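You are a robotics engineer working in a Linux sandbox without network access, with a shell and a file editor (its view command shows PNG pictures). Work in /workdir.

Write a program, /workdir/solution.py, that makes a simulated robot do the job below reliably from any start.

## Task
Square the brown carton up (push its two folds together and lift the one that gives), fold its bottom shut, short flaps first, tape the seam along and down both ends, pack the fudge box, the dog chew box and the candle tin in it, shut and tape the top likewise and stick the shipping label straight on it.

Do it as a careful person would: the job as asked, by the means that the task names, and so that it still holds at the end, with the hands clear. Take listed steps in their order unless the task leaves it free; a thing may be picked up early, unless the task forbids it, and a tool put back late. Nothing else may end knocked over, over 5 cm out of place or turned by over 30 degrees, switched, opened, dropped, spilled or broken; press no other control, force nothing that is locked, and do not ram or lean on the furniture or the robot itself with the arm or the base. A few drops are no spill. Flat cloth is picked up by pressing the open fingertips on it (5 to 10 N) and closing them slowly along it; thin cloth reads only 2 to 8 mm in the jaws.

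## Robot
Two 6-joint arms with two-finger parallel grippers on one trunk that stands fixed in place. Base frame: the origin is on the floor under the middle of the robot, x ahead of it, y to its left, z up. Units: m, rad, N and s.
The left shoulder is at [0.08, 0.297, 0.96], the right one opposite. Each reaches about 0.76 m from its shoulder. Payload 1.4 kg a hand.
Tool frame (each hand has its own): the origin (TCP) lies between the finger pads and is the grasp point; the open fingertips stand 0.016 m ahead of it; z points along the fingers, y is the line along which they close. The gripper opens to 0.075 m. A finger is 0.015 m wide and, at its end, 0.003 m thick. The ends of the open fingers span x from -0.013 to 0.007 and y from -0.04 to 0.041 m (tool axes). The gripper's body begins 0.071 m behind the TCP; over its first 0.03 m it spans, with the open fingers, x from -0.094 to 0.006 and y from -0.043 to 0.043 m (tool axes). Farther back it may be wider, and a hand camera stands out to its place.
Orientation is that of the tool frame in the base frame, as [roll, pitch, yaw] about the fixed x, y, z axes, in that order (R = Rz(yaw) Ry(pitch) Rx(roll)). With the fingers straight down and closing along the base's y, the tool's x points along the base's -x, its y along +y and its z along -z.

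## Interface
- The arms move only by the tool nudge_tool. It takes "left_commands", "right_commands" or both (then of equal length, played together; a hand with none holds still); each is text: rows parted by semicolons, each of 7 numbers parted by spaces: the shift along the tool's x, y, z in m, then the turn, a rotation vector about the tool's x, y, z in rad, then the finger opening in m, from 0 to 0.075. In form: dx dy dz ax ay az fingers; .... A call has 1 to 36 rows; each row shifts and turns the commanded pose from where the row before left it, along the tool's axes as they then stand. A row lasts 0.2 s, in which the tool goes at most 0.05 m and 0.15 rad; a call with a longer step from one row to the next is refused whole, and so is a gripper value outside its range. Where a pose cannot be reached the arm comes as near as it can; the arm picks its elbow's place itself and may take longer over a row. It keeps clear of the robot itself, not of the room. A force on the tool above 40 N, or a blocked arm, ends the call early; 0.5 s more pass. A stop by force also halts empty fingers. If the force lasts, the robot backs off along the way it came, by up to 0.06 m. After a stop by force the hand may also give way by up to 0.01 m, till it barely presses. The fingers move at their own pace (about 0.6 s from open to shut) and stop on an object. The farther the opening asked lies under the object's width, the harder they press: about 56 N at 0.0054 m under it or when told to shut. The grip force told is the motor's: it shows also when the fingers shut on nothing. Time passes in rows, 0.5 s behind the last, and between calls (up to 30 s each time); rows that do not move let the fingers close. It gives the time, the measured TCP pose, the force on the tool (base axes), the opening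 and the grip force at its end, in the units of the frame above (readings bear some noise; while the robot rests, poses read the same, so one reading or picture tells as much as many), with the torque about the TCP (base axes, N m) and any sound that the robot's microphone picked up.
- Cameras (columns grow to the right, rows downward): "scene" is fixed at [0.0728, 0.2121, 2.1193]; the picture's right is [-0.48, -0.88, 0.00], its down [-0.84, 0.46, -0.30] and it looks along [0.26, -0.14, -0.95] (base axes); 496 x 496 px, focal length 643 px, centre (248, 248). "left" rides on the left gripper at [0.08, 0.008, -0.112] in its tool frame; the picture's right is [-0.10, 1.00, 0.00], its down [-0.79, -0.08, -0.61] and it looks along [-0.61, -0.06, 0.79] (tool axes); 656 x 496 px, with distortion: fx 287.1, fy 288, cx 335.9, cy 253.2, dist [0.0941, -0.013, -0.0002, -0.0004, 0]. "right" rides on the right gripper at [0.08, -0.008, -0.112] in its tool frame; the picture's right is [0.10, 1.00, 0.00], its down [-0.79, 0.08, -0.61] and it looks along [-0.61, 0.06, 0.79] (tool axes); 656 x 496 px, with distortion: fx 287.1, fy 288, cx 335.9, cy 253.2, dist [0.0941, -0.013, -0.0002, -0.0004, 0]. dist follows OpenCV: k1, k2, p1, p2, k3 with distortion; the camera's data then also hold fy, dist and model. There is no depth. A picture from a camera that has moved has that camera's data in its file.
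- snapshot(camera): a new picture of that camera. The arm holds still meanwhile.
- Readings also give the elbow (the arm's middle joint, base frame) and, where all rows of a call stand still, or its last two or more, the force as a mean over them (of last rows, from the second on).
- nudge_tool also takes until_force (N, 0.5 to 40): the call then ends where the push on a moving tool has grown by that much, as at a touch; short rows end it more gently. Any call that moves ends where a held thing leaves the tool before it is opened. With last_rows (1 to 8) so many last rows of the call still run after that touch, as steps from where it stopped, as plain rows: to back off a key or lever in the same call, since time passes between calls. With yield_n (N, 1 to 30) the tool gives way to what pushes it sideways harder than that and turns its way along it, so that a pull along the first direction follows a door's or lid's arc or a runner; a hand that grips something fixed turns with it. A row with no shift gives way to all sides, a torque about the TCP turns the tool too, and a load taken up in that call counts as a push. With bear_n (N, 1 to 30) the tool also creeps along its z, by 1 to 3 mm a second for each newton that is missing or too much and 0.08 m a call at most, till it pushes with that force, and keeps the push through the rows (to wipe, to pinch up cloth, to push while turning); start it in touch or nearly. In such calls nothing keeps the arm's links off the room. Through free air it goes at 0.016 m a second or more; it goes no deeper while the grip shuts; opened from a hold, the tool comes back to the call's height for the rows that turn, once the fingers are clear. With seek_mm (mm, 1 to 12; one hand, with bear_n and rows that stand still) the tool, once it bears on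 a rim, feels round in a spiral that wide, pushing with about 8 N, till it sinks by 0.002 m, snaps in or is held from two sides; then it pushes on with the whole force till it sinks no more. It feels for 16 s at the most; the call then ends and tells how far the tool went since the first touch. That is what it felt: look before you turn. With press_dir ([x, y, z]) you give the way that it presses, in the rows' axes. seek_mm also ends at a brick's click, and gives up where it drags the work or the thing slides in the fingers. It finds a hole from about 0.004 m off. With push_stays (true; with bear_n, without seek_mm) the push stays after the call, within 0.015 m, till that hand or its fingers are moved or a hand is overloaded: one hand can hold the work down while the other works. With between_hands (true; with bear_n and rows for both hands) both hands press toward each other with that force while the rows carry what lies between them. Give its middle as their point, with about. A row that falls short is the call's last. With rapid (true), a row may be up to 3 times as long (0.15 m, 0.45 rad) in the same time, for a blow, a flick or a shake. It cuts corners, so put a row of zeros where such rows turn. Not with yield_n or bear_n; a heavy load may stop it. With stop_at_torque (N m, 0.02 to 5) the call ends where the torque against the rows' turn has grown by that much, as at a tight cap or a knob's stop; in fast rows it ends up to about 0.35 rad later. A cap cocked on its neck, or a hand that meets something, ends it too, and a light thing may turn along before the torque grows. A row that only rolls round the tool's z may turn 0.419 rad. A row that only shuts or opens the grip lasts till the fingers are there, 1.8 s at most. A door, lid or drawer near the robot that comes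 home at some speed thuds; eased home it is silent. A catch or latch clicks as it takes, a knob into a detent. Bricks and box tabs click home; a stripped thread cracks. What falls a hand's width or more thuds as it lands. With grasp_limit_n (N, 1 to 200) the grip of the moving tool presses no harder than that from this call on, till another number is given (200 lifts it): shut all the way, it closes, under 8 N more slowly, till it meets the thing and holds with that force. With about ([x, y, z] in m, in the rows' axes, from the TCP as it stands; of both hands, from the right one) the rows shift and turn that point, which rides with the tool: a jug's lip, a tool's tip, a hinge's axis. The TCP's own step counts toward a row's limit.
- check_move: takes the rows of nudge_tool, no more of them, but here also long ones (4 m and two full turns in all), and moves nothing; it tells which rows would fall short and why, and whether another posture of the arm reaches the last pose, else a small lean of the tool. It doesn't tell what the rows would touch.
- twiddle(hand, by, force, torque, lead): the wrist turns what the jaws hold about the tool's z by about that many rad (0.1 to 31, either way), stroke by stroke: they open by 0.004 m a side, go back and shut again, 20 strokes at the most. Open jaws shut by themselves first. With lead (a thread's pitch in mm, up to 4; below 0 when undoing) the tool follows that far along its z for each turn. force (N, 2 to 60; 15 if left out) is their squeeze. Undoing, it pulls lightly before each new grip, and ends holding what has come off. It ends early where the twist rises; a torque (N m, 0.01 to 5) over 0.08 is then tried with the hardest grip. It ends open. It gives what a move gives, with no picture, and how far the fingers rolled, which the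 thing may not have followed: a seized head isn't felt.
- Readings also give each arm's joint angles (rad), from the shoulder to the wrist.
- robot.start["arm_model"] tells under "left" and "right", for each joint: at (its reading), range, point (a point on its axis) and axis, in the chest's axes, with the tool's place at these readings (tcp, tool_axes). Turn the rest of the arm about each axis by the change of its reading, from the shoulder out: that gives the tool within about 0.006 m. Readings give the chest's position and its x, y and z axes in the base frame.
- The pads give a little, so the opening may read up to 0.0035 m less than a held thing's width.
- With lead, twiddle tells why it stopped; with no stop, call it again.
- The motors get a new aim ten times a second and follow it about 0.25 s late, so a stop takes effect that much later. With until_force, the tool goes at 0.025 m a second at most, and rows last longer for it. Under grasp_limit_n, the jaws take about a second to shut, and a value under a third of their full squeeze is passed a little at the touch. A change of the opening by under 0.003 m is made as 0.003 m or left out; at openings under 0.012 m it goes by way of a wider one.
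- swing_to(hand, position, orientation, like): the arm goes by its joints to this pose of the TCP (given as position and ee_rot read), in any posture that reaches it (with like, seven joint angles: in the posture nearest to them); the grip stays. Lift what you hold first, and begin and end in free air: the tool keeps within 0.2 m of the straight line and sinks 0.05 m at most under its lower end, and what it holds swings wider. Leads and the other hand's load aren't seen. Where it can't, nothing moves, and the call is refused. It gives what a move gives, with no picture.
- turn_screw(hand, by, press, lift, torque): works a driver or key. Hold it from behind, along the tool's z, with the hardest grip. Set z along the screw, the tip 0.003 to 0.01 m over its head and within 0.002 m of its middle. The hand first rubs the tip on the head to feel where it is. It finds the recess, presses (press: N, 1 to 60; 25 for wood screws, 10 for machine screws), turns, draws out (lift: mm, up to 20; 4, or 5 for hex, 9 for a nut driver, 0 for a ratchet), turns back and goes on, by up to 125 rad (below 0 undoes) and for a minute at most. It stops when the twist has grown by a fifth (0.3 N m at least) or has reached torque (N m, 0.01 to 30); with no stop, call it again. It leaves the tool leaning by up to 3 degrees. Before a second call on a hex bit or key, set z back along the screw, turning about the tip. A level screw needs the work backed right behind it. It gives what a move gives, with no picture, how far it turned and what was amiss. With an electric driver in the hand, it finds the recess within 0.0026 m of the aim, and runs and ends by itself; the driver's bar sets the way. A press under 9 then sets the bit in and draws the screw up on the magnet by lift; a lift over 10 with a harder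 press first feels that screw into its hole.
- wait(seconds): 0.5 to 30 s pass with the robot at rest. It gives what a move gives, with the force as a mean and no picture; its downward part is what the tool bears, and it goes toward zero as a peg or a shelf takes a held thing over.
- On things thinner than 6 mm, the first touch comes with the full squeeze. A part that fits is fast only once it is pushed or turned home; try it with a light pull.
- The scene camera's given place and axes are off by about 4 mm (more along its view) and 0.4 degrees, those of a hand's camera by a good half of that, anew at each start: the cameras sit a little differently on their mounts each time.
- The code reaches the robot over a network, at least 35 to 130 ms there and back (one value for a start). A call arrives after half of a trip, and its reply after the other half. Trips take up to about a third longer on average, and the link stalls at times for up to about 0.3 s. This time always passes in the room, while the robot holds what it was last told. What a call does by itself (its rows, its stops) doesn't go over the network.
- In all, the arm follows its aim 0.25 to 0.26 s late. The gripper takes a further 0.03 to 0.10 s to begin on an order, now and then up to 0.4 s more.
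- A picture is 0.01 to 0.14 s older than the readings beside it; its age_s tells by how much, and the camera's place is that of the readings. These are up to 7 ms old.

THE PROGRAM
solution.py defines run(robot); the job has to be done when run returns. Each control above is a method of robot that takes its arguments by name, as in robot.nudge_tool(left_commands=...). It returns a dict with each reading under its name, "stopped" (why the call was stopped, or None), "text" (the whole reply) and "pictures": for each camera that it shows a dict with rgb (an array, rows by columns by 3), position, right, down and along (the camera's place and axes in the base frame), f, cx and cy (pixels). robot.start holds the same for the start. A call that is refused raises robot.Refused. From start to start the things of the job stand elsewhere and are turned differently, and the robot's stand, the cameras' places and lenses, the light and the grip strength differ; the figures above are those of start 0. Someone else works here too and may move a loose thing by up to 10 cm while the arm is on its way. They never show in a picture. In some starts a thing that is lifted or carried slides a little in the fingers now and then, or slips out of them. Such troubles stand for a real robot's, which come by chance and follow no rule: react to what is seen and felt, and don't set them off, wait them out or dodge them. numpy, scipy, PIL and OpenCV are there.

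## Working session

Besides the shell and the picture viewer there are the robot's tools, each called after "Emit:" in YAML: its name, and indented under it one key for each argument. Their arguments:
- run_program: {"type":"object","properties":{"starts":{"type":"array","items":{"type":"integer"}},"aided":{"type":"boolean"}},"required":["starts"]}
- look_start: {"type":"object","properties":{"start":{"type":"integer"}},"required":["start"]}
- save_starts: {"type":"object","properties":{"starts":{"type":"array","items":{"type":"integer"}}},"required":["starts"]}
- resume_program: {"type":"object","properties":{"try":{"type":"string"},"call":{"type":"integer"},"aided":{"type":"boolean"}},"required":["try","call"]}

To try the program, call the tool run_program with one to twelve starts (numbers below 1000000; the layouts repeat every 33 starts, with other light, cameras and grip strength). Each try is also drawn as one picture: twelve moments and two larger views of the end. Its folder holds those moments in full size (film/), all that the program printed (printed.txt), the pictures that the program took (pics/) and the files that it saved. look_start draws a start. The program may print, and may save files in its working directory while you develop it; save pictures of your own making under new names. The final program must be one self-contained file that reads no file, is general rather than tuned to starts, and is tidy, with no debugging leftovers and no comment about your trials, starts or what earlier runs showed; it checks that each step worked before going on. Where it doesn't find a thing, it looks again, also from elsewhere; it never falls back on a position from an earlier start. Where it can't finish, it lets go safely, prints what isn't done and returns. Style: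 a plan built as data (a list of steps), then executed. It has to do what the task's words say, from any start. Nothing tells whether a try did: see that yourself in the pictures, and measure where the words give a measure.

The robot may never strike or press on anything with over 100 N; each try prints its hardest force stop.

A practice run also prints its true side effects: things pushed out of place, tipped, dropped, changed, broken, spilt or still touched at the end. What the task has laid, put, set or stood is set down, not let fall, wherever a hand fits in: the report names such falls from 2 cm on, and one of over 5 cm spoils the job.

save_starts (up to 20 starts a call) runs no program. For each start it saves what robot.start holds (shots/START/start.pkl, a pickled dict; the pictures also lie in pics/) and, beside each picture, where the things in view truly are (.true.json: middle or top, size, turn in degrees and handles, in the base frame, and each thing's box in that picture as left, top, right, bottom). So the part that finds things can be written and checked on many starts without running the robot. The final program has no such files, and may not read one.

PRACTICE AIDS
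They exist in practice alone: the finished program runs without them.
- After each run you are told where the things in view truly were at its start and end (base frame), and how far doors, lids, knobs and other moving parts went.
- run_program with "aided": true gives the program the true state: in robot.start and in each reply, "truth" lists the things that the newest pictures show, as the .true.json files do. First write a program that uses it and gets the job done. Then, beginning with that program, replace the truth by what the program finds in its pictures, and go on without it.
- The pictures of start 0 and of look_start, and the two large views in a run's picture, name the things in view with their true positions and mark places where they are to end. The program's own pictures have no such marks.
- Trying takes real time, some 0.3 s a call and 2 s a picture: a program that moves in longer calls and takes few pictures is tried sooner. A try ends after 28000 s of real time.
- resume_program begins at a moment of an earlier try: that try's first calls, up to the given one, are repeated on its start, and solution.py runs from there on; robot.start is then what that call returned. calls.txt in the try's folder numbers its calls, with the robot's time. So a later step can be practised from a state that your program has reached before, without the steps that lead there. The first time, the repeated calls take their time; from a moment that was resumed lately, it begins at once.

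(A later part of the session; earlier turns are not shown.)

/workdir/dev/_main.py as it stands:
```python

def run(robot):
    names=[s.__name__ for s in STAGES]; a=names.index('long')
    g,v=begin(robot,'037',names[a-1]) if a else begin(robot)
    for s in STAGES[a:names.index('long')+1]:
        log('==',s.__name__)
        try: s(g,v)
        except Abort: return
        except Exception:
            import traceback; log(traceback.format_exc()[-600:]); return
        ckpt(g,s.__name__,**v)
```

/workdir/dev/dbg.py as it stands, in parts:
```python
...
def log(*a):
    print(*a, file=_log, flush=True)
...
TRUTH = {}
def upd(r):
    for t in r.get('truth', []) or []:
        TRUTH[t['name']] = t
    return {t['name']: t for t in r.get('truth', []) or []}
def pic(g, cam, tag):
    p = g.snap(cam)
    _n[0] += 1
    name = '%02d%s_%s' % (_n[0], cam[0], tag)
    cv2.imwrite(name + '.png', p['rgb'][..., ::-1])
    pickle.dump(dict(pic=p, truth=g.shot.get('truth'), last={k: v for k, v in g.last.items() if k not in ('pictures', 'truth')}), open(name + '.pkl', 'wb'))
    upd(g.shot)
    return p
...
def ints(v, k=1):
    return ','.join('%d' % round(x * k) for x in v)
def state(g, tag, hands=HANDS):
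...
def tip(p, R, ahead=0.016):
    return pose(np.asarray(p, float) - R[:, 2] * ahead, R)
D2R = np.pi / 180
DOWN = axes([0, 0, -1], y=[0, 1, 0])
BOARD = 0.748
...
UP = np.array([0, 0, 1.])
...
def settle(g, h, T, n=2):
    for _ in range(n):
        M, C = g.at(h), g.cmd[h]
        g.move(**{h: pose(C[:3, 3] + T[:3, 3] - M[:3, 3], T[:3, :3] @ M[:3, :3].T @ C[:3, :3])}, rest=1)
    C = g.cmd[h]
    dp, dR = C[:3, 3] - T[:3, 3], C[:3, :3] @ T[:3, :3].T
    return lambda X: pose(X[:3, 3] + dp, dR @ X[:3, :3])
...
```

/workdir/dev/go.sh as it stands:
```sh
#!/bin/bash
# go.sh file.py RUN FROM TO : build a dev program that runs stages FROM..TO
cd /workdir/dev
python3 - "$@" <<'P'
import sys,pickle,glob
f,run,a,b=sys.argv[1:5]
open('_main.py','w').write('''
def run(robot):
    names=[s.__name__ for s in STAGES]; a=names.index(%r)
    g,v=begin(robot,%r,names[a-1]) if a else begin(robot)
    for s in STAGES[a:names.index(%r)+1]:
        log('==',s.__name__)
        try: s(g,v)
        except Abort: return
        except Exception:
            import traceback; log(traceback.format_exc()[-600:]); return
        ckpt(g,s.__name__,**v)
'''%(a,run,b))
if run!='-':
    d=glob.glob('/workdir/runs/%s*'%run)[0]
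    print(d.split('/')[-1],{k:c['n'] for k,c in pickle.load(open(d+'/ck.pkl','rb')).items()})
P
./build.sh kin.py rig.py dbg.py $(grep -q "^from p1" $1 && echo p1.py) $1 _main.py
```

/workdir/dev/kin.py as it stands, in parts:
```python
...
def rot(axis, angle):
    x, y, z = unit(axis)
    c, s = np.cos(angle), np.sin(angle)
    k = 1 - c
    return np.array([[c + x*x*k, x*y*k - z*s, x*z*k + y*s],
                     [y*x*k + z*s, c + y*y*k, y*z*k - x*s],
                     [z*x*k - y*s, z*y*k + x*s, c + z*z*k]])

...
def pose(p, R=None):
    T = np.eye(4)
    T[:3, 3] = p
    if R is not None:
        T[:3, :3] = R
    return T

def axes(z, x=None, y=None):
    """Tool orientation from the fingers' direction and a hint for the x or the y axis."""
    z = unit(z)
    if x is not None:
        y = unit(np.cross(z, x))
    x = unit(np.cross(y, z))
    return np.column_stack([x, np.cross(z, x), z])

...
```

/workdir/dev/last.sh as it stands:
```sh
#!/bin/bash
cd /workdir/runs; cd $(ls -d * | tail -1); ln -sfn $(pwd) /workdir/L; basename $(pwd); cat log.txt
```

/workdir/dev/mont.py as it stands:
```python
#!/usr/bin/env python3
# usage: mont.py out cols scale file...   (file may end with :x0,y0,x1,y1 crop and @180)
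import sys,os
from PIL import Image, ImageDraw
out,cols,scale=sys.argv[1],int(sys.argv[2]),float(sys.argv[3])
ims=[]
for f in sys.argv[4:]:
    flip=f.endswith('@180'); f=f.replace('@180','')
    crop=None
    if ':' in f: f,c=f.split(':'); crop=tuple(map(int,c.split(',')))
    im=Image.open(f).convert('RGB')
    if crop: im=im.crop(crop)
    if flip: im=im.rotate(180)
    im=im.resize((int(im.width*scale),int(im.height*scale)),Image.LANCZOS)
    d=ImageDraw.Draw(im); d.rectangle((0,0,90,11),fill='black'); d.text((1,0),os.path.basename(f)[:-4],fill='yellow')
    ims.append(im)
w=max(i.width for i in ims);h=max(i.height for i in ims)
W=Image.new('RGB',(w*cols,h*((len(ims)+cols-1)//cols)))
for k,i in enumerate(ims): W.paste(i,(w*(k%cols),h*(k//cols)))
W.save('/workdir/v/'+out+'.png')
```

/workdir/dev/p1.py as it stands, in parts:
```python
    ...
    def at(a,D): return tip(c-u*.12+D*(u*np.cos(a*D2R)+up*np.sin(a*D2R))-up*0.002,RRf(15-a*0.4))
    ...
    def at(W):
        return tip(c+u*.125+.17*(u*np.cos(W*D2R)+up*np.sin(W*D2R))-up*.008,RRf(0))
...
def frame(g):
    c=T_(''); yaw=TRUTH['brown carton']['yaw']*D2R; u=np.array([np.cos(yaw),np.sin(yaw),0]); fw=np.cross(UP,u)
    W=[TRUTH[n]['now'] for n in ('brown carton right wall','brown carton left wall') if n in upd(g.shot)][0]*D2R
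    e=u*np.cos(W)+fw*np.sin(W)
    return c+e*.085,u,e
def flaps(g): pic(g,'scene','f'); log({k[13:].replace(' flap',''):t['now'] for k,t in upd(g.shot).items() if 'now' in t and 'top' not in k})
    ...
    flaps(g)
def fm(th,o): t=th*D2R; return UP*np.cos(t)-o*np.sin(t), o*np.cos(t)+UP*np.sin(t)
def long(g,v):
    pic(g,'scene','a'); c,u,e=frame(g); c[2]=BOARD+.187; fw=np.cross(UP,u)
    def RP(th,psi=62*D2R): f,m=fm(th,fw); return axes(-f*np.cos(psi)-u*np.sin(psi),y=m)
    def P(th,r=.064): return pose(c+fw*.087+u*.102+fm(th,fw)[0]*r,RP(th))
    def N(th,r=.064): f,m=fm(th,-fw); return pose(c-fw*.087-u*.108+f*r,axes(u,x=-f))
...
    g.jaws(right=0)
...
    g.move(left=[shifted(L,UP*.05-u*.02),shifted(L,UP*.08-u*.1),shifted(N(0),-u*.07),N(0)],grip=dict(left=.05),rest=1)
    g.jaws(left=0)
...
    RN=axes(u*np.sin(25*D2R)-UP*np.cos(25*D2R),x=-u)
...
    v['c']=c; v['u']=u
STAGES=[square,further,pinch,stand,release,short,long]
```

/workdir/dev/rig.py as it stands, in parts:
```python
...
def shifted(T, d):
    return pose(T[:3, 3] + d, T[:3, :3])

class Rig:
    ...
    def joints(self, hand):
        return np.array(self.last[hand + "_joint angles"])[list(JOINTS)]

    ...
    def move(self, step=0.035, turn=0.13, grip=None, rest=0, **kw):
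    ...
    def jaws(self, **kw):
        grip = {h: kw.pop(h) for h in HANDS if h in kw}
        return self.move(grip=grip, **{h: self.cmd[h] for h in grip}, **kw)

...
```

Emit:
resume_program:
  try: "037_start11"
  call: 27
  aided: true

```text
start 11: the program ran to its end; ended at 119 s after 15 calls; force stops 0; side effects: none; picture: runs/044_start11/film.png
truly, at the start (base frame, m): brown carton middle [0.425, -0.005, 0.75], turned -90.0 degrees; fudge box middle [0.31, 0.24, 0.766], turned -86.0 degrees; brown carton inside top [0.38, -0.005, 0.836], turned -90.0 degrees; dog chew box middle [0.418, 0.236, 0.768], turned -146.0 degrees; candle tin middle [0.315, -0.355, 0.768], turned -90.0 degrees; shipping label middle [0.545, 0.26, 0.823], turned -90.0 degrees; brown carton left bottom flap middle [0.335, 0.03, 0.757], turned to 0.0 degrees (shut 90.0, open 0.0); brown carton back bottom flap middle [0.331, -0.175, 0.76], turned to 0.0 degrees (shut 90.0, open 0.0); brown carton front bottom flap middle [0.331, -0.005, 0.75], turned to 0.0 degrees (shut 90.0, open 0.0); brown carton left wall middle [0.425, 0.03, 0.757], turned to 2.0 degrees (shut 90.0, open 0.0); label feeder middle [0.571, 0.26, 0.785], turned -90.0 degrees; brown carton right bottom flap middle [0.335, -0.21, 0.753], turned to -0.0 degrees (shut 90.0, open 0.0); brown carton back wall middle [0.425, -0.175, 0.76], turned to 178.0 degrees (shut 90.0, open 0.0); brown carton left top flap middle [0.515, 0.03, 0.757], turned to 0.0 degrees (shut 90.0, open 0.0); grey packing board middle [0.45, -0.09, 0.744], turned -90.0 degrees; brown carton right wall middle [0.425, -0.21, 0.753], turned to 2.0 degrees (shut 90.0, open 0.0)
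truly, at the end (base frame, m): brown carton middle [0.386, -0.084, 0.884], turned -90.0 degrees; fudge box middle [0.31, 0.24, 0.766], turned -86.0 degrees; brown carton inside top [0.472, -0.084, 0.929], turned -90.0 degrees; candle tin middle [0.315, -0.355, 0.768], turned -90.0 degrees; brown carton left bottom flap middle [0.473, -0.006, 0.934], turned to 86.4 degrees (shut 90.0, open 0.0); brown carton front bottom flap middle [0.409, -0.084, 0.971], turned to 33.0 degrees (shut 90.0, open 0.0); brown carton right wall middle [0.472, -0.207, 0.884], turned to 89.7 degrees (shut 90.0, open 0.0); brown carton right bottom flap middle [0.472, -0.164, 0.934], turned to 86.8 degrees (shut 90.0, open 0.0); brown carton left wall middle [0.473, 0.037, 0.884], turned to 89.7 degrees (shut 90.0, open 0.0); brown carton back bottom flap middle [0.53, -0.085, 0.967], turned to 42.0 degrees (shut 90.0, open 0.0); brown carton right top flap middle [0.472, -0.207, 0.795], turned to -0.0 degrees (shut 90.0, open 0.0); red tape gun middle [0.439, -0.466, 0.777], turned 10.0 degrees; brown carton back wall middle [0.559, -0.086, 0.884], turned to 90.3 degrees (shut 90.0, open 0.0); brown carton front top flap middle [0.385, -0.084, 0.791], turned to -1.4 degrees (shut 90.0, open 0.0); grey packing board middle [0.45, -0.091, 0.744], turned -90.0 degrees; carton leaflet middle [0.789, -0.159, 0.873], turned -94.0 degrees
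truly, parts that move: brown carton left bottom flap turns from 90 (shut) to 0 (open) degrees: 0 at the start, 0 to 89.2 on the way, 86.4 at the end; brown carton back bottom flap turns from 90 (shut) to 0 (open) degrees: 0 at the start, 0 to 74.4 on the way, 42 at the end; brown carton front bottom flap turns from 90 (shut) to 0 (open) degrees: 0 at the start, 0 to 69.7 on the way, 33 at the end; brown carton left wall turns from 90 (shut) to 0 (open) degrees: 2 at the start, 2 to 91.1 on the way, 89.7 at the end; brown carton right bottom flap turns from 90 (shut) to 0 (open) degrees: -0 at the start, -0 to 88.9 on the way, 86.8 at the end; brown carton back wall turns from 90 (shut) to 0 (open) degrees: 178 at the start, 88.9 to 178 on the way, 90.3 at the end; brown carton left top flap turns from 90 (shut) to 0 (open) degrees: 0 at the start, 0 to 0 on the way, 0 at the end; brown carton right wall turns from 90 (shut) to 0 (open) degrees: 2 at the start, 2 to 91.1 on the way, 89.7 at the end
```

```bash
cd /workdir; dev/last.sh
```

```text
044_start11
resumed 88.9 88.9 0,0,0,0,-1,0
== long
  lean right 529,-176,999 0mm 2deg
pre t96 C[351,-86,884 y-85 t90] L[545,260,823 y-90 t0] Fu[310,240,766 y-86 t0] Do[418,236,768 y-146 t0] Ti[315,-355,768 y-90 t0] bb=1 fb=0 lb=82 rb=82 ft=1 rt=0 W=88
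th28 t99 C[351,-91,884 y-88 t90] bb=20 fb=19 ft=3 W=90 |l 364,21,994 e-6,0,7 r-1,-9,-3 F-6,5,0 w3.0 |r 506,-186,998 e5,-7,12 r1,6,-4 F8,-5,6 w3.5
th46 t100 C[352,-84,884 y-93 t90] bb=23 fb=23 lb=83 rb=83 ft=2 |l 377,25,992 e-9,3,17 r-2,-17,-6 F-5,5,2 w5.3 |r 494,-192,996 e9,-13,21 r3,11,-5 F8,-5,11 w7.7
th74 t102 C[352,-86,884 y-89 t90] bb=72 fb=70 lb=89 rb=89 W=91 |l 403,25,956 e2,1,9 r-1,-5,-1 F-4,1,0 w2.7 |r 466,-182,955 e-4,-2,8 r1,2,1 F0,-2,2 w2.7
free t106 C[353,-85,884 y-89 t90] bb=73 fb=33 ft=1
near t110 C[357,-85,884 y-90 t90] bb=74 fb=54 rb=88 ft=-2 |l 422,-19,974 e-8,-4,29 r-2,0,0 F1,-1,13 w75.0 |r 468,-182,953 e-2,-1,6 r1,1,1 F-1,-1,1 w2.7
open t111
  lean right 496,-329,1026 0mm 4deg
away t114 C[369,-93,884 y-88 t90] bb=72 fb=52 rb=89 W=90 |l 430,-25,976 e0,-10,31 r-4,-3,-1 F-2,2,8 w75.0 |r 495,-327,1026 e0,2,-1 r0,0,0 F-3,3,0 w11.8
flat t116 C[382,-92,884 y-88 t90] bb=42 fb=54 lb=88 rb=88 ft=-3 |l 430,-27,975 e0,-12,75 r-7,-4,-1 F-1,5,23 w42.5
  lean left 423,65,1090 0mm 7deg
out t119 C[386,-84,884 y-90 t90] G[439,-466,777 y10 t0] fb=33 lb=86 rb=87 ft=-1
{'left bottom': 86.4, 'front bottom': 33.0, 'right wall': 89.7, 'right bottom': 86.8, 'left wall': 89.7, 'back bottom': 42.0, 'back wall': 90.3}
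CKPT long call 42
```

```bash
cd /workdir/dev; python3 - <<'E'
s=open('p1.py').read()
a=s.index('def long(g,v):')
s=s[:a]+'''def fm(th,o): t=th*D2R; return UP*np.cos(t)-o*np.sin(t), o*np.cos(t)+UP*np.sin(t)
def long(g,v):
    pic(g,'scene','a'); c,u,e=frame(g); c[2]=BOARD+.187; fw=np.cross(UP,u)
    def RP(th,psi=62*D2R): f,m=fm(th,fw); return axes(-f*np.cos(psi)-u*np.sin(psi),y=m)
    def P(th,r=.064): return pose(c+fw*.087+u*.102+fm(th,fw)[0]*r,RP(th))
    def N(th,r=.064): f,m=fm(th,-fw); return pose(c-fw*.087-u*.108+f*r,axes(u,x=-f))
    L=tip(c-u*.062-fw*.035-UP*.027,axes(u*np.sin(42*D2R)-UP*np.cos(42*D2R),x=-u))
    P0=pose(P(2)[:3,3],RP(7))
    g.move(left=[shifted(L,UP*.1-u*.03),shifted(L,UP*.06),L],right=[shifted(P0,UP*.07+u*.1),shifted(P0,UP*.02+u*.05),P0],grip=dict(left=0,right=.05),rest=1); state(g,'pre',[])
    g.jaws(right=0)
    g.move(right=[shifted(P(t),-UP*.008) for t in (12,28,46,60,74)],turn=.09); state(g,'far',[])
    g.move(left=[shifted(L,UP*.05-u*.02),shifted(L,UP*.08-u*.1),shifted(N(0),-u*.07),N(0)],grip=dict(left=.05),rest=1)
    g.jaws(left=0)
    g.move(left=[shifted(N(t),-UP*.006) for t in (12,28,46,60,74)],turn=.09); state(g,'near')
    g.move(left=N(48),grip=dict(left=.012),turn=.1); g.move(left=[shifted(N(42),-u*.06),shifted(N(30),-u*.09+UP*.05)],grip=dict(left=.02)); state(g,'free',[])
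    RN=axes(u*np.sin(25*D2R)-UP*np.cos(25*D2R),x=-u)
    def H(x,z): return tip(c-u*.06+fw*(x+.025)+UP*z,RN)
    g.move(left=[shifted(H(-.075,.11),-u*.05),H(-.075,.10),H(-.07,.07),H(-.047,.057),H(-.022,.036),H(-.008,.003),H(-.015,-.01)],grip=dict(left=.05),step=.02,rest=1); state(g,'press')
    g.move(right=P(70),left=H(-.025,-.015),grip=dict(right=.012),rest=1); state(g,'open',[])
    g.move(right=[shifted(P(70),UP*.005+u*.06),shifted(P(50),UP*.05+u*.15)],step=.02); state(g,'away',['left'])
    g.move(left=H(-.025,-.045),step=.01,rest=2); state(g,'flat',['left']); pic(g,'scene','in'); flaps(g)
    v['c']=c; v['u']=u
STAGES=[square,further,pinch,stand,release,short,long]
'''
open('p1.py','w').write(s)
E
./go.sh p1.py 037 long long
```

```text
037_start11 {'short': 27}
built
```

Emit:
resume_program:
  try: "037_start11"
  call: 27
  aided: true

```text
start 11: the program ran to its end; ended at 122 s after 15 calls; force stops 0; side effects: parcel back bottom is still touched; parcel front bottom is still touched; picture: runs/045_start11/film.png
truly, at the start (base frame, m): brown carton middle [0.425, -0.005, 0.75], turned -90.0 degrees; fudge box middle [0.31, 0.24, 0.766], turned -86.0 degrees; brown carton inside top [0.38, -0.005, 0.836], turned -90.0 degrees; dog chew box middle [0.418, 0.236, 0.768], turned -146.0 degrees; candle tin middle [0.315, -0.355, 0.768], turned -90.0 degrees; shipping label middle [0.545, 0.26, 0.823], turned -90.0 degrees; brown carton left bottom flap middle [0.335, 0.03, 0.757], turned to 0.0 degrees (shut 90.0, open 0.0); brown carton back bottom flap middle [0.331, -0.175, 0.76], turned to 0.0 degrees (shut 90.0, open 0.0); brown carton front bottom flap middle [0.331, -0.005, 0.75], turned to 0.0 degrees (shut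 90.0, open 0.0); brown carton left wall middle [0.425, 0.03, 0.757], turned to 2.0 degrees (shut 90.0, open 0.0); label feeder middle [0.571, 0.26, 0.785], turned -90.0 degrees; brown carton right bottom flap middle [0.335, -0.21, 0.753], turned to -0.0 degrees (shut 90.0, open 0.0); brown carton back wall middle [0.425, -0.175, 0.76], turned to 178.0 degrees (shut 90.0, open 0.0); brown carton left top flap middle [0.515, 0.03, 0.757], turned to 0.0 degrees (shut 90.0, open 0.0); grey packing board middle [0.45, -0.09, 0.744], turned -90.0 degrees; brown carton right wall middle [0.425, -0.21, 0.753], turned to 2.0 degrees (shut 90.0, open 0.0)
truly, at the end (base frame, m): brown carton middle [0.361, -0.088, 0.884], turned -85.0 degrees; fudge box middle [0.31, 0.24, 0.766], turned -86.0 degrees; brown carton inside top [0.447, -0.081, 0.929], turned -85.0 degrees; candle tin middle [0.315, -0.355, 0.768], turned -90.0 degrees; brown carton left bottom flap middle [0.442, -0.001, 0.931], turned to 90.0 degrees (shut 90.0, open 0.0); brown carton back bottom flap middle [0.491, -0.074, 0.938], turned to 86.1 degrees (shut 90.0, open 0.0); brown carton front bottom flap middle [0.404, -0.084, 0.935], turned to 90.3 degrees (shut 90.0, open 0.0); brown carton left wall middle [0.437, 0.042, 0.884], turned to 91.0 degrees (shut 90.0, open 0.0); brown carton back wall middle [0.534, -0.071, 0.884], turned to 89.0 degrees (shut 90.0, open 0.0); brown carton right bottom flap middle [0.453, -0.158, 0.931], turned to 90.0 degrees (shut 90.0, open 0.0); brown carton right wall middle [0.457, -0.201, 0.884], turned to 91.0 degrees (shut 90.0, open 0.0); brown carton front top flap middle [0.359, -0.088, 0.791], turned to -1.7 degrees (shut 90.0, open 0.0); grey packing board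 middle [0.45, -0.091, 0.744], turned -90.0 degrees; brown carton right top flap middle [0.457, -0.201, 0.794], turned to -0.0 degrees (shut 90.0, open 0.0); red tape gun middle [0.439, -0.466, 0.777], turned 10.0 degrees; label feeder middle [0.571, 0.26, 0.785], turned -90.0 degrees
truly, parts that move: brown carton left bottom flap turns from 90 (shut) to 0 (open) degrees: 0 at the start, 0 to 109.1 on the way, 90 at the end; brown carton back bottom flap turns from 90 (shut) to 0 (open) degrees: 0 at the start, 0 to 86.1 on the way, 86.1 at the end; brown carton front bottom flap turns from 90 (shut) to 0 (open) degrees: 0 at the start, -1.4 to 90.3 on the way, 90.3 at the end; brown carton left wall turns from 90 (shut) to 0 (open) degrees: 2 at the start, 2 to 92.1 on the way, 91 at the end; brown carton right bottom flap turns from 90 (shut) to 0 (open) degrees: -0 at the start, -0 to 90 on the way, 90 at the end; brown carton back wall turns from 90 (shut) to 0 (open) degrees: 178 at the start, 87.9 to 178 on the way, 89 at the end; brown carton left top flap turns from 90 (shut) to 0 (open) degrees: 0 at the start, 0 to 0 on the way, 0 at the end; brown carton right wall turns from 90 (shut) to 0 (open) degrees: 2 at the start, 2 to 92.1 on the way, 91 at the end
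```

```bash
cd /workdir; dev/last.sh
```

```text
045_start11
resumed 88.9 88.9 0,0,0,0,-1,0
== long
pre t96 C[351,-86,884 y-85 t90] L[545,260,823 y-90 t0] Fu[310,240,766 y-86 t0] Do[418,236,768 y-146 t0] Ti[315,-355,768 y-90 t0] bb=1 fb=0 lb=109 rb=81 ft=1 rt=0 W=88
far t100 C[350,-87,884 y-84 t90] bb=74 lb=108 rb=89 ft=3 W=91
near t109 C[354,-90,888 y-85 t91] bb=77 fb=68 lb=89 ft=1 W=92 |l 398,24,959 e-3,0,12 r-1,-7,-1 F-2,1,3 w2.7 |r 472,-178,952 e2,3,8 r0,0,0 F0,1,2 w2.7
free t112 C[356,-86,884 y-85 t90] bb=76 fb=32 W=91
press t117 fb=76 |l 436,-15,970 e-4,-1,30 r-2,-1,0 F1,1,10 w50.0 |r 473,-179,952 e3,2,7 r0,0,0 F0,0,2 w2.7
open t118 C[358,-86,884 y-85 t90] bb=77 fb=80 ft=0
  lean right 496,-329,1026 0mm 4deg
away t121 C[358,-87,884 y-85 t90] |l 437,-17,967 e7,-2,32 r-3,-3,0 F-1,2,10 w50.0
flat t122 C[361,-88,884 y-85 t90] bb=86 fb=90 lb=90 rb=90 ft=-2 |l 440,-17,955 e10,-2,50 r-4,-5,0 F0,3,17 w49.8
{'left bottom': 90.0, 'back bottom': 86.1, 'front bottom': 90.3, 'left wall': 91.0, 'back wall': 89.0, 'right bottom': 90.0, 'right wall': 91.0}
CKPT long call 42
```

```bash
cd /workdir/dev; cat >> p1.py <<'E'
def gripf(al,gx=-.07,flip=1):
    a=al*D2R
    return tip([gx,-.018,-.024],axes([np.cos(a),0,-np.sin(a)],x=flip*np.array([np.sin(a),0,np.cos(a)])))
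def gunpose():
    t=TRUTH['red tape gun']; return pose(t['centre'],rot(UP,t['yaw']*D2R))
ROLL=np.array([.14,-.048,0])
def gun(g,v):
    g.move(right=pose([.36,-.44,.97],DOWN),grip=dict(right=.055)); pic(g,'scene','look')
    G=gunpose(); H=gripf(90,-.06,-1); v['G0']=G
    g.move(right=[shifted(G@H,UP*.12),shifted(G@H,UP*.05)]); g.move(right=G@H,step=.015)
    g.jaws(right=0)
    G2=pose(G[:3,3],rot(UP,35*D2R))
    g.move(right=[shifted(G@H,UP*.02),shifted(G2@H,UP*.02),G2@H],step=.015,turn=.08); state(g,'turned',['right'])
    g.jaws(right=.055); g.move(right=shifted(g.cmd['right'],UP*.1))
    G=gunpose(); H=gripf(60,-.045,1)
    mid=[pose(g.cmd['right'][:3,3],rot(UP,a*D2R)@g.cmd['right'][:3,:3]) for a in (-60,-120,-170)]
    g.move(right=mid+[shifted(G@H,UP*.1)]); g.move(right=G@H,step=.015)
    g.jaws(right=0); state(g,'grip',['right'])
    G=gunpose(); Hm=np.linalg.inv(G)@g.at('right'); v['Hm']=Hm
    g.move(right=shifted(g.cmd['right'],UP*.15),step=.02); state(g,'lift',['right'])
    Gu=pose([.44,-.36,1.04],np.column_stack([[0,0,-1],[0,-1,0],[-1,0,0]]))
    g.move(right=Gu@Hm,turn=.1,rest=3); state(g,'upright'); log(TRUTH['red tape gun'],g.joints('right')); pic(g,'scene','up')
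STAGES+=[gun]
E
./go.sh p1.py 045 gun gun
```

```text
045_start11 {'long': 42}
built
```

Emit:
resume_program:
  try: "045_start11"
  call: 42
  aided: true

```text
start 11: the program ran to its end; ended at 153 s after 14 calls; force stops 0; side effects: parcel back bottom is still touched; parcel front bottom is still touched; parcel gun is still touched; picture: runs/046_start11/film.png
truly, at the start (base frame, m): brown carton middle [0.425, -0.005, 0.75], turned -90.0 degrees; fudge box middle [0.31, 0.24, 0.766], turned -86.0 degrees; brown carton inside top [0.38, -0.005, 0.836], turned -90.0 degrees; dog chew box middle [0.418, 0.236, 0.768], turned -146.0 degrees; candle tin middle [0.315, -0.355, 0.768], turned -90.0 degrees; shipping label middle [0.545, 0.26, 0.823], turned -90.0 degrees; brown carton left bottom flap middle [0.335, 0.03, 0.757], turned to 0.0 degrees (shut 90.0, open 0.0); brown carton back bottom flap middle [0.331, -0.175, 0.76], turned to 0.0 degrees (shut 90.0, open 0.0); brown carton front bottom flap middle [0.331, -0.005, 0.75], turned to 0.0 degrees (shut 90.0, open 0.0); brown carton left wall middle [0.425, 0.03, 0.757], turned to 2.0 degrees (shut 90.0, open 0.0); label feeder middle [0.571, 0.26, 0.785], turned -90.0 degrees; brown carton right bottom flap middle [0.335, -0.21, 0.753], turned to -0.0 degrees (shut 90.0, open 0.0); brown carton back wall middle [0.425, -0.175, 0.76], turned to 178.0 degrees (shut 90.0, open 0.0); brown carton left top flap middle [0.515, 0.03, 0.757], turned to 0.0 degrees (shut 90.0, open 0.0); grey packing board middle [0.45, -0.09, 0.744], turned -90.0 degrees; brown carton right wall middle [0.425, -0.21, 0.753], turned to 2.0 degrees (shut 90.0, open 0.0)
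truly, at the end (base frame, m): brown carton middle [0.362, -0.089, 0.884], turned -85.0 degrees; fudge box middle [0.31, 0.24, 0.766], turned -86.0 degrees; brown carton inside top [0.449, -0.082, 0.929], turned -85.0 degrees; dog chew box middle [0.418, 0.236, 0.768], turned -146.0 degrees; candle tin middle [0.315, -0.355, 0.768], turned -90.0 degrees; shipping label middle [0.545, 0.26, 0.823], turned -90.0 degrees; brown carton left bottom flap middle [0.443, -0.002, 0.931], turned to 90.0 degrees (shut 90.0, open 0.0); brown carton back bottom flap middle [0.492, -0.075, 0.938], turned to 85.9 degrees (shut 90.0, open 0.0); red tape gun middle [0.423, -0.355, 1.011], turned 168.0 degrees; brown carton front bottom flap middle [0.405, -0.086, 0.935], turned to 90.3 degrees (shut 90.0, open 0.0); brown carton left wall middle [0.439, 0.041, 0.884], turned to 91.1 degrees (shut 90.0, open 0.0); brown carton back wall middle [0.535, -0.072, 0.884], turned to 88.9 degrees (shut 90.0, open 0.0); brown carton right bottom flap middle [0.454, -0.159, 0.931], turned to 90.0 degrees (shut 90.0, open 0.0); brown carton front top flap middle [0.361, -0.089, 0.791], turned to -1.9 degrees (shut 90.0, open 0.0); brown carton right wall middle [0.458, -0.202, 0.884], turned to 91.1 degrees (shut 90.0, open 0.0); grey packing board middle [0.45, -0.091, 0.744], turned -90.0 degrees
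truly, parts that move: brown carton left bottom flap turns from 90 (shut) to 0 (open) degrees: 0 at the start, 0 to 109.1 on the way, 90 at the end; brown carton back bottom flap turns from 90 (shut) to 0 (open) degrees: 0 at the start, 0 to 86.1 on the way, 85.9 at the end; brown carton front bottom flap turns from 90 (shut) to 0 (open) degrees: 0 at the start, -1.4 to 90.3 on the way, 90.3 at the end; brown carton left wall turns from 90 (shut) to 0 (open) degrees: 2 at the start, 2 to 92.1 on the way, 91.1 at the end; brown carton right bottom flap turns from 90 (shut) to 0 (open) degrees: -0 at the start, -0 to 90 on the way, 90 at the end; brown carton back wall turns from 90 (shut) to 0 (open) degrees: 178 at the start, 87.9 to 178 on the way, 88.9 at the end; brown carton left top flap turns from 90 (shut) to 0 (open) degrees: 0 at the start, 0 to 0 on the way, 0 at the end; brown carton right wall turns from 90 (shut) to 0 (open) degrees: 2 at the start, 2 to 92.1 on the way, 91.1 at the end
```

```bash
cd /workdir; dev/last.sh; dev/mont.py a 1 1.6 L/02s_up.png
```

```text
046_start11
resumed 122.3 122.2 0,0,0,0,0,0
== gun
turned t132 C[361,-88,884 y-85 t90] G[441,-464,777 y36 t0] L[545,260,823 y-90 t0] Fu[310,240,766 y-86 t0] Do[418,236,768 y-146 t0] Ti[315,-355,768 y-90 t0] bb=86 fb=90 lb=90 rb=90 ft=-2 W=91 |r 400,-515,773 e0,0,4 r0,0,0 F-1,-1,0 w21.7
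grip t144 C[362,-89,884 y-85 t90] G[443,-462,779 y37 t2] |r 411,-510,774 e3,-1,8 r-1,0,0 F0,-1,3 w21.7
lift t146 G[432,-460,897 y37 t2] |r 401,-508,897 e-8,1,-20 r-1,4,0 F0,0,-7 w21.7
upright t153 G[423,-355,1011 y168 t82] |l 442,-18,955 e12,-3,51 r-4,-5,0 F-2,3,14 w50.0 |r 434,-339,1065 e-10,2,-29 r1,6,-1 F0,0,-5 w21.7
{'name': 'red tape gun', 'centre': [0.423, -0.355, 1.011], 'size': [0.307, 0.125, 0.058], 'yaw': 168.0, 'tilt': 82, 'foot_top_z': [0.853, 1.169], 'handles': [[0.436, -0.341, 1.104]]} [-0.162 -0.234  1.943  0.501  1.419 -0.061]
CKPT gun call 56
```

View /workdir/v/a.png

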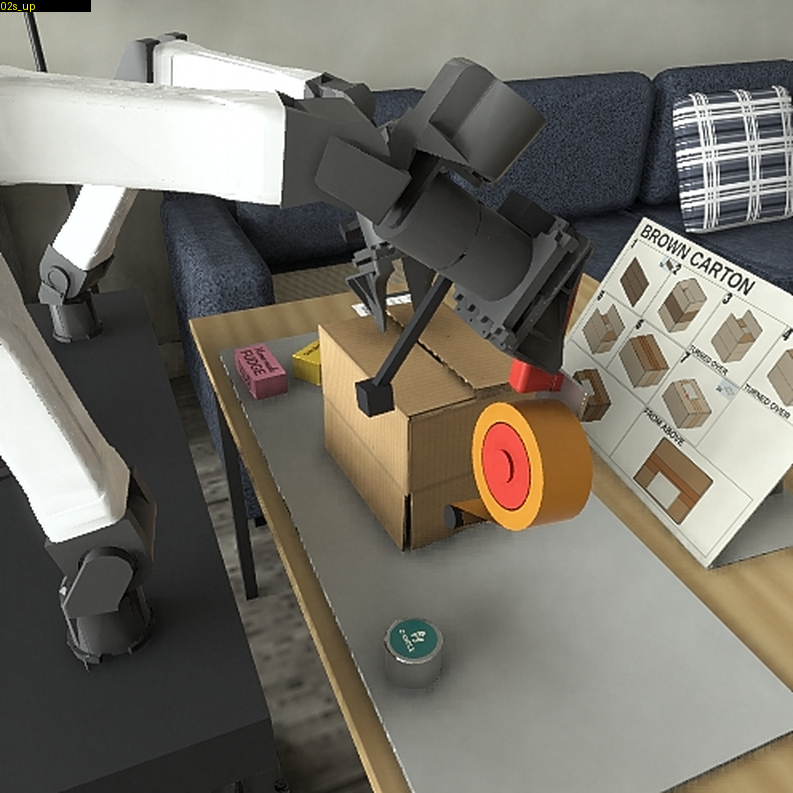

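```bash
cd /workdir/dev; cat > e13.py <<'E'
from p1 import *
def gunat(c,u,s,z,th,x=0):
    t=-u; fw=np.cross(UP,u); a=th*D2R
    R=np.column_stack([-UP*np.cos(a)-t*np.sin(a),-t*np.cos(a)+UP*np.sin(a),-fw])
    return pose(c+t*s+UP*z+fw*x-R@ROLL,R)
def gstate(g,v,tag):
    c,u=v['c'],v['u']; G=g.at('right')@np.linalg.inv(v['Hm']); p=G[:3,3]+G[:3,:3]@ROLL-c
    upd(g.last); t=TRUTH['red tape gun']
    state(g,tag+' roller s%d z%d x%d th%.0f dG%s'%(-p@u*1000,p[2]*1000,p@np.cross(UP,u)*1000,np.degrees(np.arctan2(G[:3,0]@u,-G[2,0])),ints(t['centre']-G[:3,3],1000)),['right'])
def wall(g,v):
    pic(g,'scene','a'); c,u,e=frame(g); c[2]=BOARD+.189; v['c'],v['u']=c,u; Hm=v['Hm']
    A=lambda s,z,th: gunat(c,u,s,z,th)@Hm
    g.move(right=A(-.16,-.055,-25),step=.02,rest=1); fix=settle(g,'right',A(-.16,-.055,-25)); gstate(g,v,'pre')
    P=lambda *a: fix(A(*a))
    g.move(right=P(-.085,-.055,-25),step=.01,rest=3); gstate(g,v,'press'); pic(g,'scene','press')
    g.move(right=P(-.085,-.02,-25),step=.008,rest=1); gstate(g,v,'up'); pic(g,'scene','up')
    g.move(right=[P(-.09,0,-20),P(-.1,.0,-15),P(-.1,-.005,-5)],step=.008,rest=1); gstate(g,v,'edge'); pic(g,'scene','edge')
    g.move(right=[P(-.08,-.015,0),P(-.03,-.015,10)],step=.008,rest=1); gstate(g,v,'top'); pic(g,'scene','top'); pic(g,'right','top')
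STAGES+=[wall]
E
./go.sh e13.py 046 wall wall
```

```text
046_start11 {'gun': 56}
built
```

Emit:
resume_program:
  try: "046_start11"
  call: 56
  aided: true

```text
start 11: the program ran to its end; ended at 168 s after 13 calls; force stops 0; side effects: parcel back bottom is still touched; parcel front bottom is still touched; parcel gun is still touched; picture: runs/047_start11/film.png
truly, at the start (base frame, m): brown carton middle [0.425, -0.005, 0.75], turned -90.0 degrees; fudge box middle [0.31, 0.24, 0.766], turned -86.0 degrees; brown carton inside top [0.38, -0.005, 0.836], turned -90.0 degrees; dog chew box middle [0.418, 0.236, 0.768], turned -146.0 degrees; candle tin middle [0.315, -0.355, 0.768], turned -90.0 degrees; shipping label middle [0.545, 0.26, 0.823], turned -90.0 degrees; brown carton left bottom flap middle [0.335, 0.03, 0.757], turned to 0.0 degrees (shut 90.0, open 0.0); brown carton back bottom flap middle [0.331, -0.175, 0.76], turned to 0.0 degrees (shut 90.0, open 0.0); brown carton front bottom flap middle [0.331, -0.005, 0.75], turned to 0.0 degrees (shut 90.0, open 0.0); brown carton left wall middle [0.425, 0.03, 0.757], turned to 2.0 degrees (shut 90.0, open 0.0); label feeder middle [0.571, 0.26, 0.785], turned -90.0 degrees; brown carton right bottom flap middle [0.335, -0.21, 0.753], turned to -0.0 degrees (shut 90.0, open 0.0); brown carton back wall middle [0.425, -0.175, 0.76], turned to 178.0 degrees (shut 90.0, open 0.0); brown carton left top flap middle [0.515, 0.03, 0.757], turned to 0.0 degrees (shut 90.0, open 0.0); grey packing board middle [0.45, -0.09, 0.744], turned -90.0 degrees; brown carton right wall middle [0.425, -0.21, 0.753], turned to 2.0 degrees (shut 90.0, open 0.0)
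truly, at the end (base frame, m): brown carton middle [0.363, -0.089, 0.884], turned -86.0 degrees; fudge box middle [0.31, 0.24, 0.766], turned -86.0 degrees; brown carton inside top [0.449, -0.083, 0.929], turned -86.0 degrees; dog chew box middle [0.418, 0.236, 0.768], turned -146.0 degrees; candle tin middle [0.315, -0.355, 0.768], turned -90.0 degrees; shipping label middle [0.545, 0.26, 0.823], turned -90.0 degrees; brown carton left bottom flap middle [0.444, -0.002, 0.931], turned to 90.0 degrees (shut 90.0, open 0.0); brown carton back bottom flap middle [0.493, -0.076, 0.938], turned to 85.8 degrees (shut 90.0, open 0.0); red tape gun middle [0.451, -0.198, 1.069], turned -96.0 degrees; brown carton front bottom flap middle [0.406, -0.086, 0.935], turned to 90.3 degrees (shut 90.0, open 0.0); brown carton left wall middle [0.44, 0.041, 0.884], turned to 91.2 degrees (shut 90.0, open 0.0); brown carton back wall middle [0.536, -0.072, 0.884], turned to 88.8 degrees (shut 90.0, open 0.0); brown carton right bottom flap middle [0.454, -0.159, 0.931], turned to 90.0 degrees (shut 90.0, open 0.0); brown carton back top flap middle [0.532, -0.072, 0.791], turned to 4.4 degrees (shut 90.0, open 0.0); brown carton front top flap middle [0.361, -0.089, 0.791], turned to -1.9 degrees (shut 90.0, open 0.0); brown carton right wall middle [0.459, -0.202, 0.884], turned to 91.2 degrees (shut 90.0, open 0.0)
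truly, parts that move: brown carton left bottom flap turns from 90 (shut) to 0 (open) degrees: 0 at the start, 0 to 90 on the way, 90 at the end; brown carton back bottom flap turns from 90 (shut) to 0 (open) degrees: 0 at the start, 0 to 86.1 on the way, 85.8 at the end; brown carton front bottom flap turns from 90 (shut) to 0 (open) degrees: 0 at the start, 0 to 90.3 on the way, 90.3 at the end; brown carton left wall turns from 90 (shut) to 0 (open) degrees: 2 at the start, 2 to 91.2 on the way, 91.2 at the end; brown carton right bottom flap turns from 90 (shut) to 0 (open) degrees: -0 at the start, -0 to 90 on the way, 90 at the end; brown carton back wall turns from 90 (shut) to 0 (open) degrees: 178 at the start, 88.8 to 178 on the way, 88.8 at the end; brown carton left top flap turns from 90 (shut) to 0 (open) degrees: 0 at the start, 0 to 0 on the way, 0 at the end; brown carton right wall turns from 90 (shut) to 0 (open) degrees: 2 at the start, 2 to 91.2 on the way, 91.2 at the end
```

```bash
cd /workdir; dev/last.sh; dev/mont.py a 3 1.8 L/0[2-5]s*.png:170,130,400,370 L/06r*.png:210,60,440,300 2>/dev/null || dev/mont.py a 3 1.8 $(for f in L/0[2-5]s*.png; do echo $f:170,130,400,370; done) L/06r_top.png:210,60,440,300
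```

```text
047_start11
resumed 153.0 152.9 0,0,0,0,0,0
== wall
pre roller s-159 z-56 x1 th-25 dG0,2,1 t157 C[362,-89,884 y-85 t90] G[471,-340,987 y99 t89] L[545,260,823 y-90 t0] Fu[310,240,766 y-86 t0] Do[418,236,768 y-146 t0] Ti[315,-355,768 y-90 t0] bb=86 fb=90 lb=90 rb=90 ft=-2 W=91 |r 476,-346,1044 e-8,2,-28 r0,6,-1 F0,1,-5 w21.7
press roller s-137 z-66 x17 th-18 dG0,-2,0 t159 C[362,-90,884 y-85 t90] G[474,-306,989 y91 t91] |r 477,-302,1047 e0,-28,-25 r-6,3,-5 F2,-5,-2 w21.7
  extra {'heard': 'rip'}
up roller s-136 z-38 x15 th-18 dG0,-3,0 t161 heard=rip C[362,-89,884 y-85 t90] G[474,-306,1017 y93 t90] |r 477,-301,1075 e0,-28,-32 r-7,4,-5 F-2,-4,-7 w21.7
edge roller s-136 z-12 x2 th0 dG0,-1,0 t164 C[363,-89,884 y-86 t90] G[464,-264,1064 y-147 t88] |r 468,-242,1119 e-5,-16,-31 r-5,5,-3 F0,-4,-6 w21.7
  extra {'heard': 'rip'}
top roller s-132 z-15 x-14 th26 dG1,-3,0 t168 heard=rip G[451,-198,1069 y-96 t85] |r 455,-154,1109 e-8,-48,-35 r-15,7,-5 F0,-9,-6 w21.7
CKPT wall call 69
```

View /workdir/v/a.png

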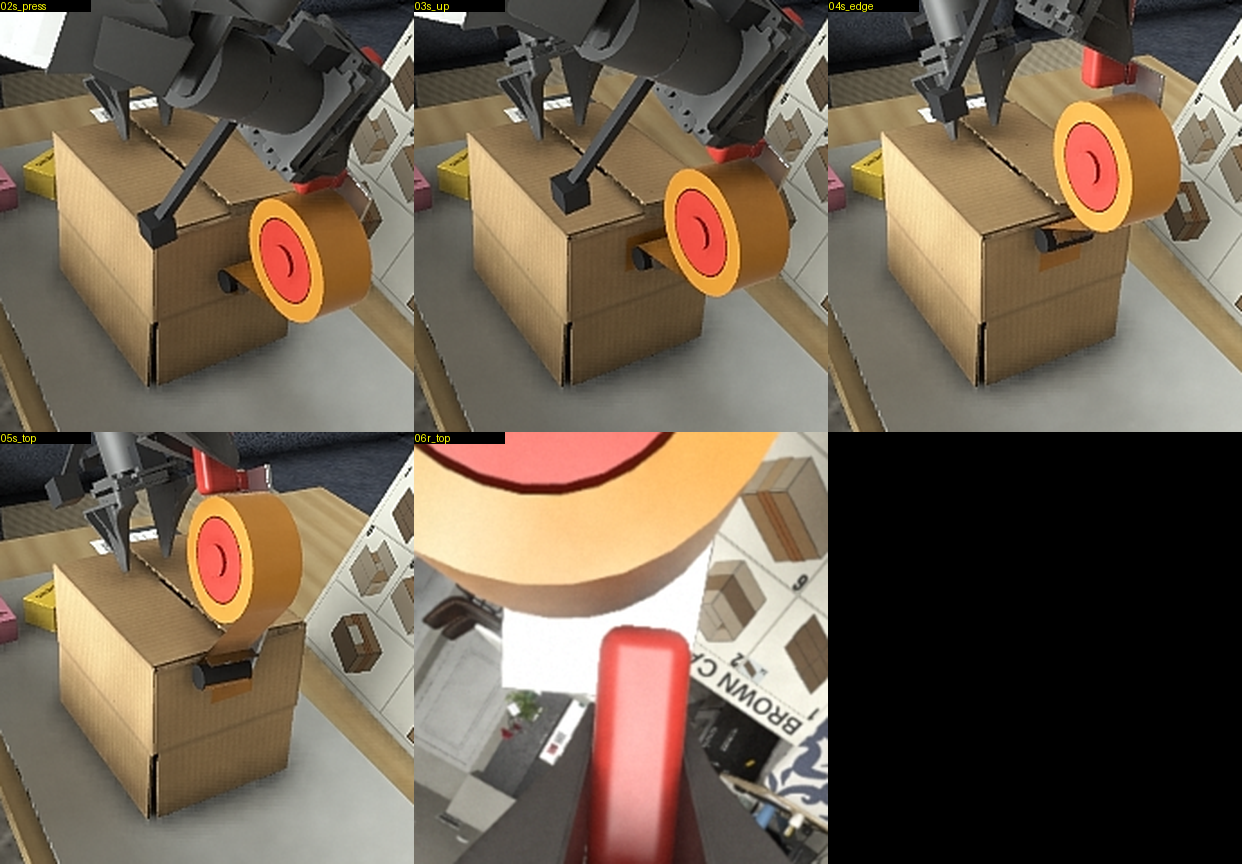

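```bash
cd /workdir/dev; cat >> dbg.py <<'E'
DATA=[]
_move2 = Rig.move
def _rec(self, **kw):
    why = _move2(self, **kw)
    DATA.append(dict(cmd=dict(self.cmd), last={k: v for k, v in self.last.items() if k not in ('pictures', 'truth', 'text')}))
    pickle.dump(DATA, open('data.pkl', 'wb'))
    return why
Rig.move = _rec
E
python3 - <<'E'
s=open('e13.py').read()
a=s.index("    g.move(right=P(-.085,-.055")
s=s[:a]+'''    g.move(right=P(-.085,-.055,-25),step=.01,rest=3); gstate(g,v,'press')
    g.move(right=[P(-.085,-.0,-25),P(-.1,.025,-20),P(-.11,.035,-12)],step=.008,rest=2); gstate(g,v,'edge'); pic(g,'scene','edge')
    g.move(right=[P(-.085,.03,-5),P(-.07,.0,-5),P(-.06,-.015,-5)],step=.008,rest=2); gstate(g,v,'on'); pic(g,'scene','on')
    g.move(right=[P(-.0,-.015,-5)],step=.008,rest=2); gstate(g,v,'top'); pic(g,'scene','top')
    g.move(left=[shifted(g.cmd['left'],UP*.09),shifted(g.cmd['left'],UP*.12-u*.25)],step=.02,rest=1); gstate(g,v,'off'); pic(g,'scene','off')
    g.move(right=[P(.06,-.015,5)],step=.008,rest=2); gstate(g,v,'top'); pic(g,'scene','top')
    g.move(right=[P(.12,-.015,15)],step=.008,rest=2); gstate(g,v,'top'); pic(g,'scene','top')
STAGES+=[wall]
'''
open('e13.py','w').write(s)
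E
./go.sh e13.py 046 wall wall
```

```text
046_start11 {'gun': 56}
built
```

Emit:
resume_program:
  try: "046_start11"
  call: 56
  aided: true

```text
start 11: the program ran to its end; ended at 181 s after 17 calls; force stops 0; side effects: parcel gun is still touched; picture: runs/048_start11/film.png
truly, at the start (base frame, m): brown carton middle [0.425, -0.005, 0.75], turned -90.0 degrees; fudge box middle [0.31, 0.24, 0.766], turned -86.0 degrees; brown carton inside top [0.38, -0.005, 0.836], turned -90.0 degrees; dog chew box middle [0.418, 0.236, 0.768], turned -146.0 degrees; candle tin middle [0.315, -0.355, 0.768], turned -90.0 degrees; shipping label middle [0.545, 0.26, 0.823], turned -90.0 degrees; brown carton left bottom flap middle [0.335, 0.03, 0.757], turned to 0.0 degrees (shut 90.0, open 0.0); brown carton back bottom flap middle [0.331, -0.175, 0.76], turned to 0.0 degrees (shut 90.0, open 0.0); brown carton front bottom flap middle [0.331, -0.005, 0.75], turned to 0.0 degrees (shut 90.0, open 0.0); brown carton left wall middle [0.425, 0.03, 0.757], turned to 2.0 degrees (shut 90.0, open 0.0); label feeder middle [0.571, 0.26, 0.785], turned -90.0 degrees; brown carton right bottom flap middle [0.335, -0.21, 0.753], turned to -0.0 degrees (shut 90.0, open 0.0); brown carton back wall middle [0.425, -0.175, 0.76], turned to 178.0 degrees (shut 90.0, open 0.0); brown carton left top flap middle [0.515, 0.03, 0.757], turned to 0.0 degrees (shut 90.0, open 0.0); grey packing board middle [0.45, -0.09, 0.744], turned -90.0 degrees; brown carton right wall middle [0.425, -0.21, 0.753], turned to 2.0 degrees (shut 90.0, open 0.0)
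truly, at the end (base frame, m): brown carton middle [0.36, -0.09, 0.884], turned -85.0 degrees; fudge box middle [0.31, 0.24, 0.766], turned -86.0 degrees; brown carton inside top [0.447, -0.083, 0.929], turned -85.0 degrees; dog chew box middle [0.418, 0.236, 0.768], turned -146.0 degrees; candle tin middle [0.315, -0.355, 0.768], turned -90.0 degrees; shipping label middle [0.545, 0.26, 0.823], turned -90.0 degrees; red tape gun middle [0.456, 0.027, 1.1], turned -70.0 degrees; brown carton left bottom flap middle [0.441, -0.003, 0.931], turned to 90.0 degrees (shut 90.0, open 0.0); brown carton left wall middle [0.437, 0.04, 0.884], turned to 91.2 degrees (shut 90.0, open 0.0); brown carton back bottom flap middle [0.49, -0.076, 0.935], turned to 90.0 degrees (shut 90.0, open 0.0); brown carton front bottom flap middle [0.403, -0.087, 0.935], turned to 90.3 degrees (shut 90.0, open 0.0); label feeder middle [0.571, 0.26, 0.785], turned -90.0 degrees; brown carton back wall middle [0.533, -0.072, 0.884], turned to 88.8 degrees (shut 90.0, open 0.0); brown carton right bottom flap middle [0.452, -0.16, 0.931], turned to 90.0 degrees (shut 90.0, open 0.0); brown carton right wall middle [0.456, -0.203, 0.884], turned to 91.2 degrees (shut 90.0, open 0.0); brown carton front top flap middle [0.36, -0.09, 0.791], turned to -0.1 degrees (shut 90.0, open 0.0)
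truly, parts that move: brown carton left bottom flap turns from 90 (shut) to 0 (open) degrees: 0 at the start, 0 to 90 on the way, 90 at the end; brown carton back bottom flap turns from 90 (shut) to 0 (open) degrees: 0 at the start, 0 to 90 on the way, 90 at the end; brown carton front bottom flap turns from 90 (shut) to 0 (open) degrees: 0 at the start, 0 to 90.3 on the way, 90.3 at the end; brown carton left wall turns from 90 (shut) to 0 (open) degrees: 2 at the start, 2 to 91.2 on the way, 91.2 at the end; brown carton right bottom flap turns from 90 (shut) to 0 (open) degrees: -0 at the start, -0 to 90 on the way, 90 at the end; brown carton back wall turns from 90 (shut) to 0 (open) degrees: 178 at the start, 88.8 to 178 on the way, 88.8 at the end; brown carton left top flap turns from 90 (shut) to 0 (open) degrees: 0 at the start, 0 to 0 on the way, 0 at the end; brown carton right wall turns from 90 (shut) to 0 (open) degrees: 2 at the start, 2 to 91.2 on the way, 91.2 at the end
```

```bash
cd /workdir; dev/last.sh; dev/mont.py a 3 1.8 $(for f in L/0[2-7]s*.png; do echo $f:170,130,400,370; done)
```

```text
048_start11
resumed 153.0 152.9 0,0,0,0,0,0
== wall
pre roller s-159 z-55 x0 th-25 dG0,2,1 t156 C[362,-89,884 y-85 t90] G[470,-339,989 y99 t89] L[545,260,823 y-90 t0] Fu[310,240,766 y-86 t0] Do[418,236,768 y-146 t0] Ti[315,-355,768 y-90 t0] bb=86 fb=90 lb=90 rb=90 ft=-2 W=91 |r 475,-346,1045 e-9,2,-27 r0,6,-1 F-2,2,-6 w21.7
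press roller s-137 z-65 x16 th-18 dG0,-3,1 t159 C[362,-90,884 y-85 t90] G[474,-307,990 y92 t90] |r 477,-302,1047 e0,-29,-25 r-7,3,-5 F2,-5,-3 w21.7
  extra {'heard': 'rip'}
edge roller s-111 z31 x-1 th-12 dG-1,1,1 t164 heard=rip C[363,-90,884 y-85 t90] G[464,-266,1096 y108 t88] |r 469,-258,1152 e-7,1,-30 r0,6,0 F-2,0,-6 w21.7
  extra {'heard': 'snap, rip'}
on roller s-56 z13 x21 th-6 dG0,2,1 t168 heard=snap, rip G[468,-194,1086 y67 t93] bb=90 |r 467,-182,1141 e-3,5,1 r1,1,0 F0,-1,4 w21.7
  extra {'heard': 'rip, rip'}
top roller s3 z13 x22 th-6 dG0,2,1 t170 heard=rip, rip G[463,-135,1086 y63 t94] |r 461,-122,1141 e-4,4,2 r1,0,0 F-3,-2,0 w21.7
off roller s3 z13 x22 th-6 dG0,1,0 t175 G[463,-135,1085 y65 t93] rt=0 |r 461,-122,1141 e-4,4,2 r1,0,0 F-2,-1,0 w21.7
  extra {'heard': 'rip'}
top roller s59 z16 x33 th4 dG1,2,-1 t178 heard=rip C[360,-90,884 y-85 t90] G[463,-55,1095 y-43 t94] ft=0 |r 458,-33,1149 e2,0,4 r1,-1,0 F-2,-3,-2 w21.7
top roller s112 z17 x32 th16 dG2,3,-1 t181 G[456,27,1100 y-70 t94] |r 450,58,1148 e2,-3,5 r0,-1,-1 F-2,-6,-3 w21.7
CKPT wall call 73
```

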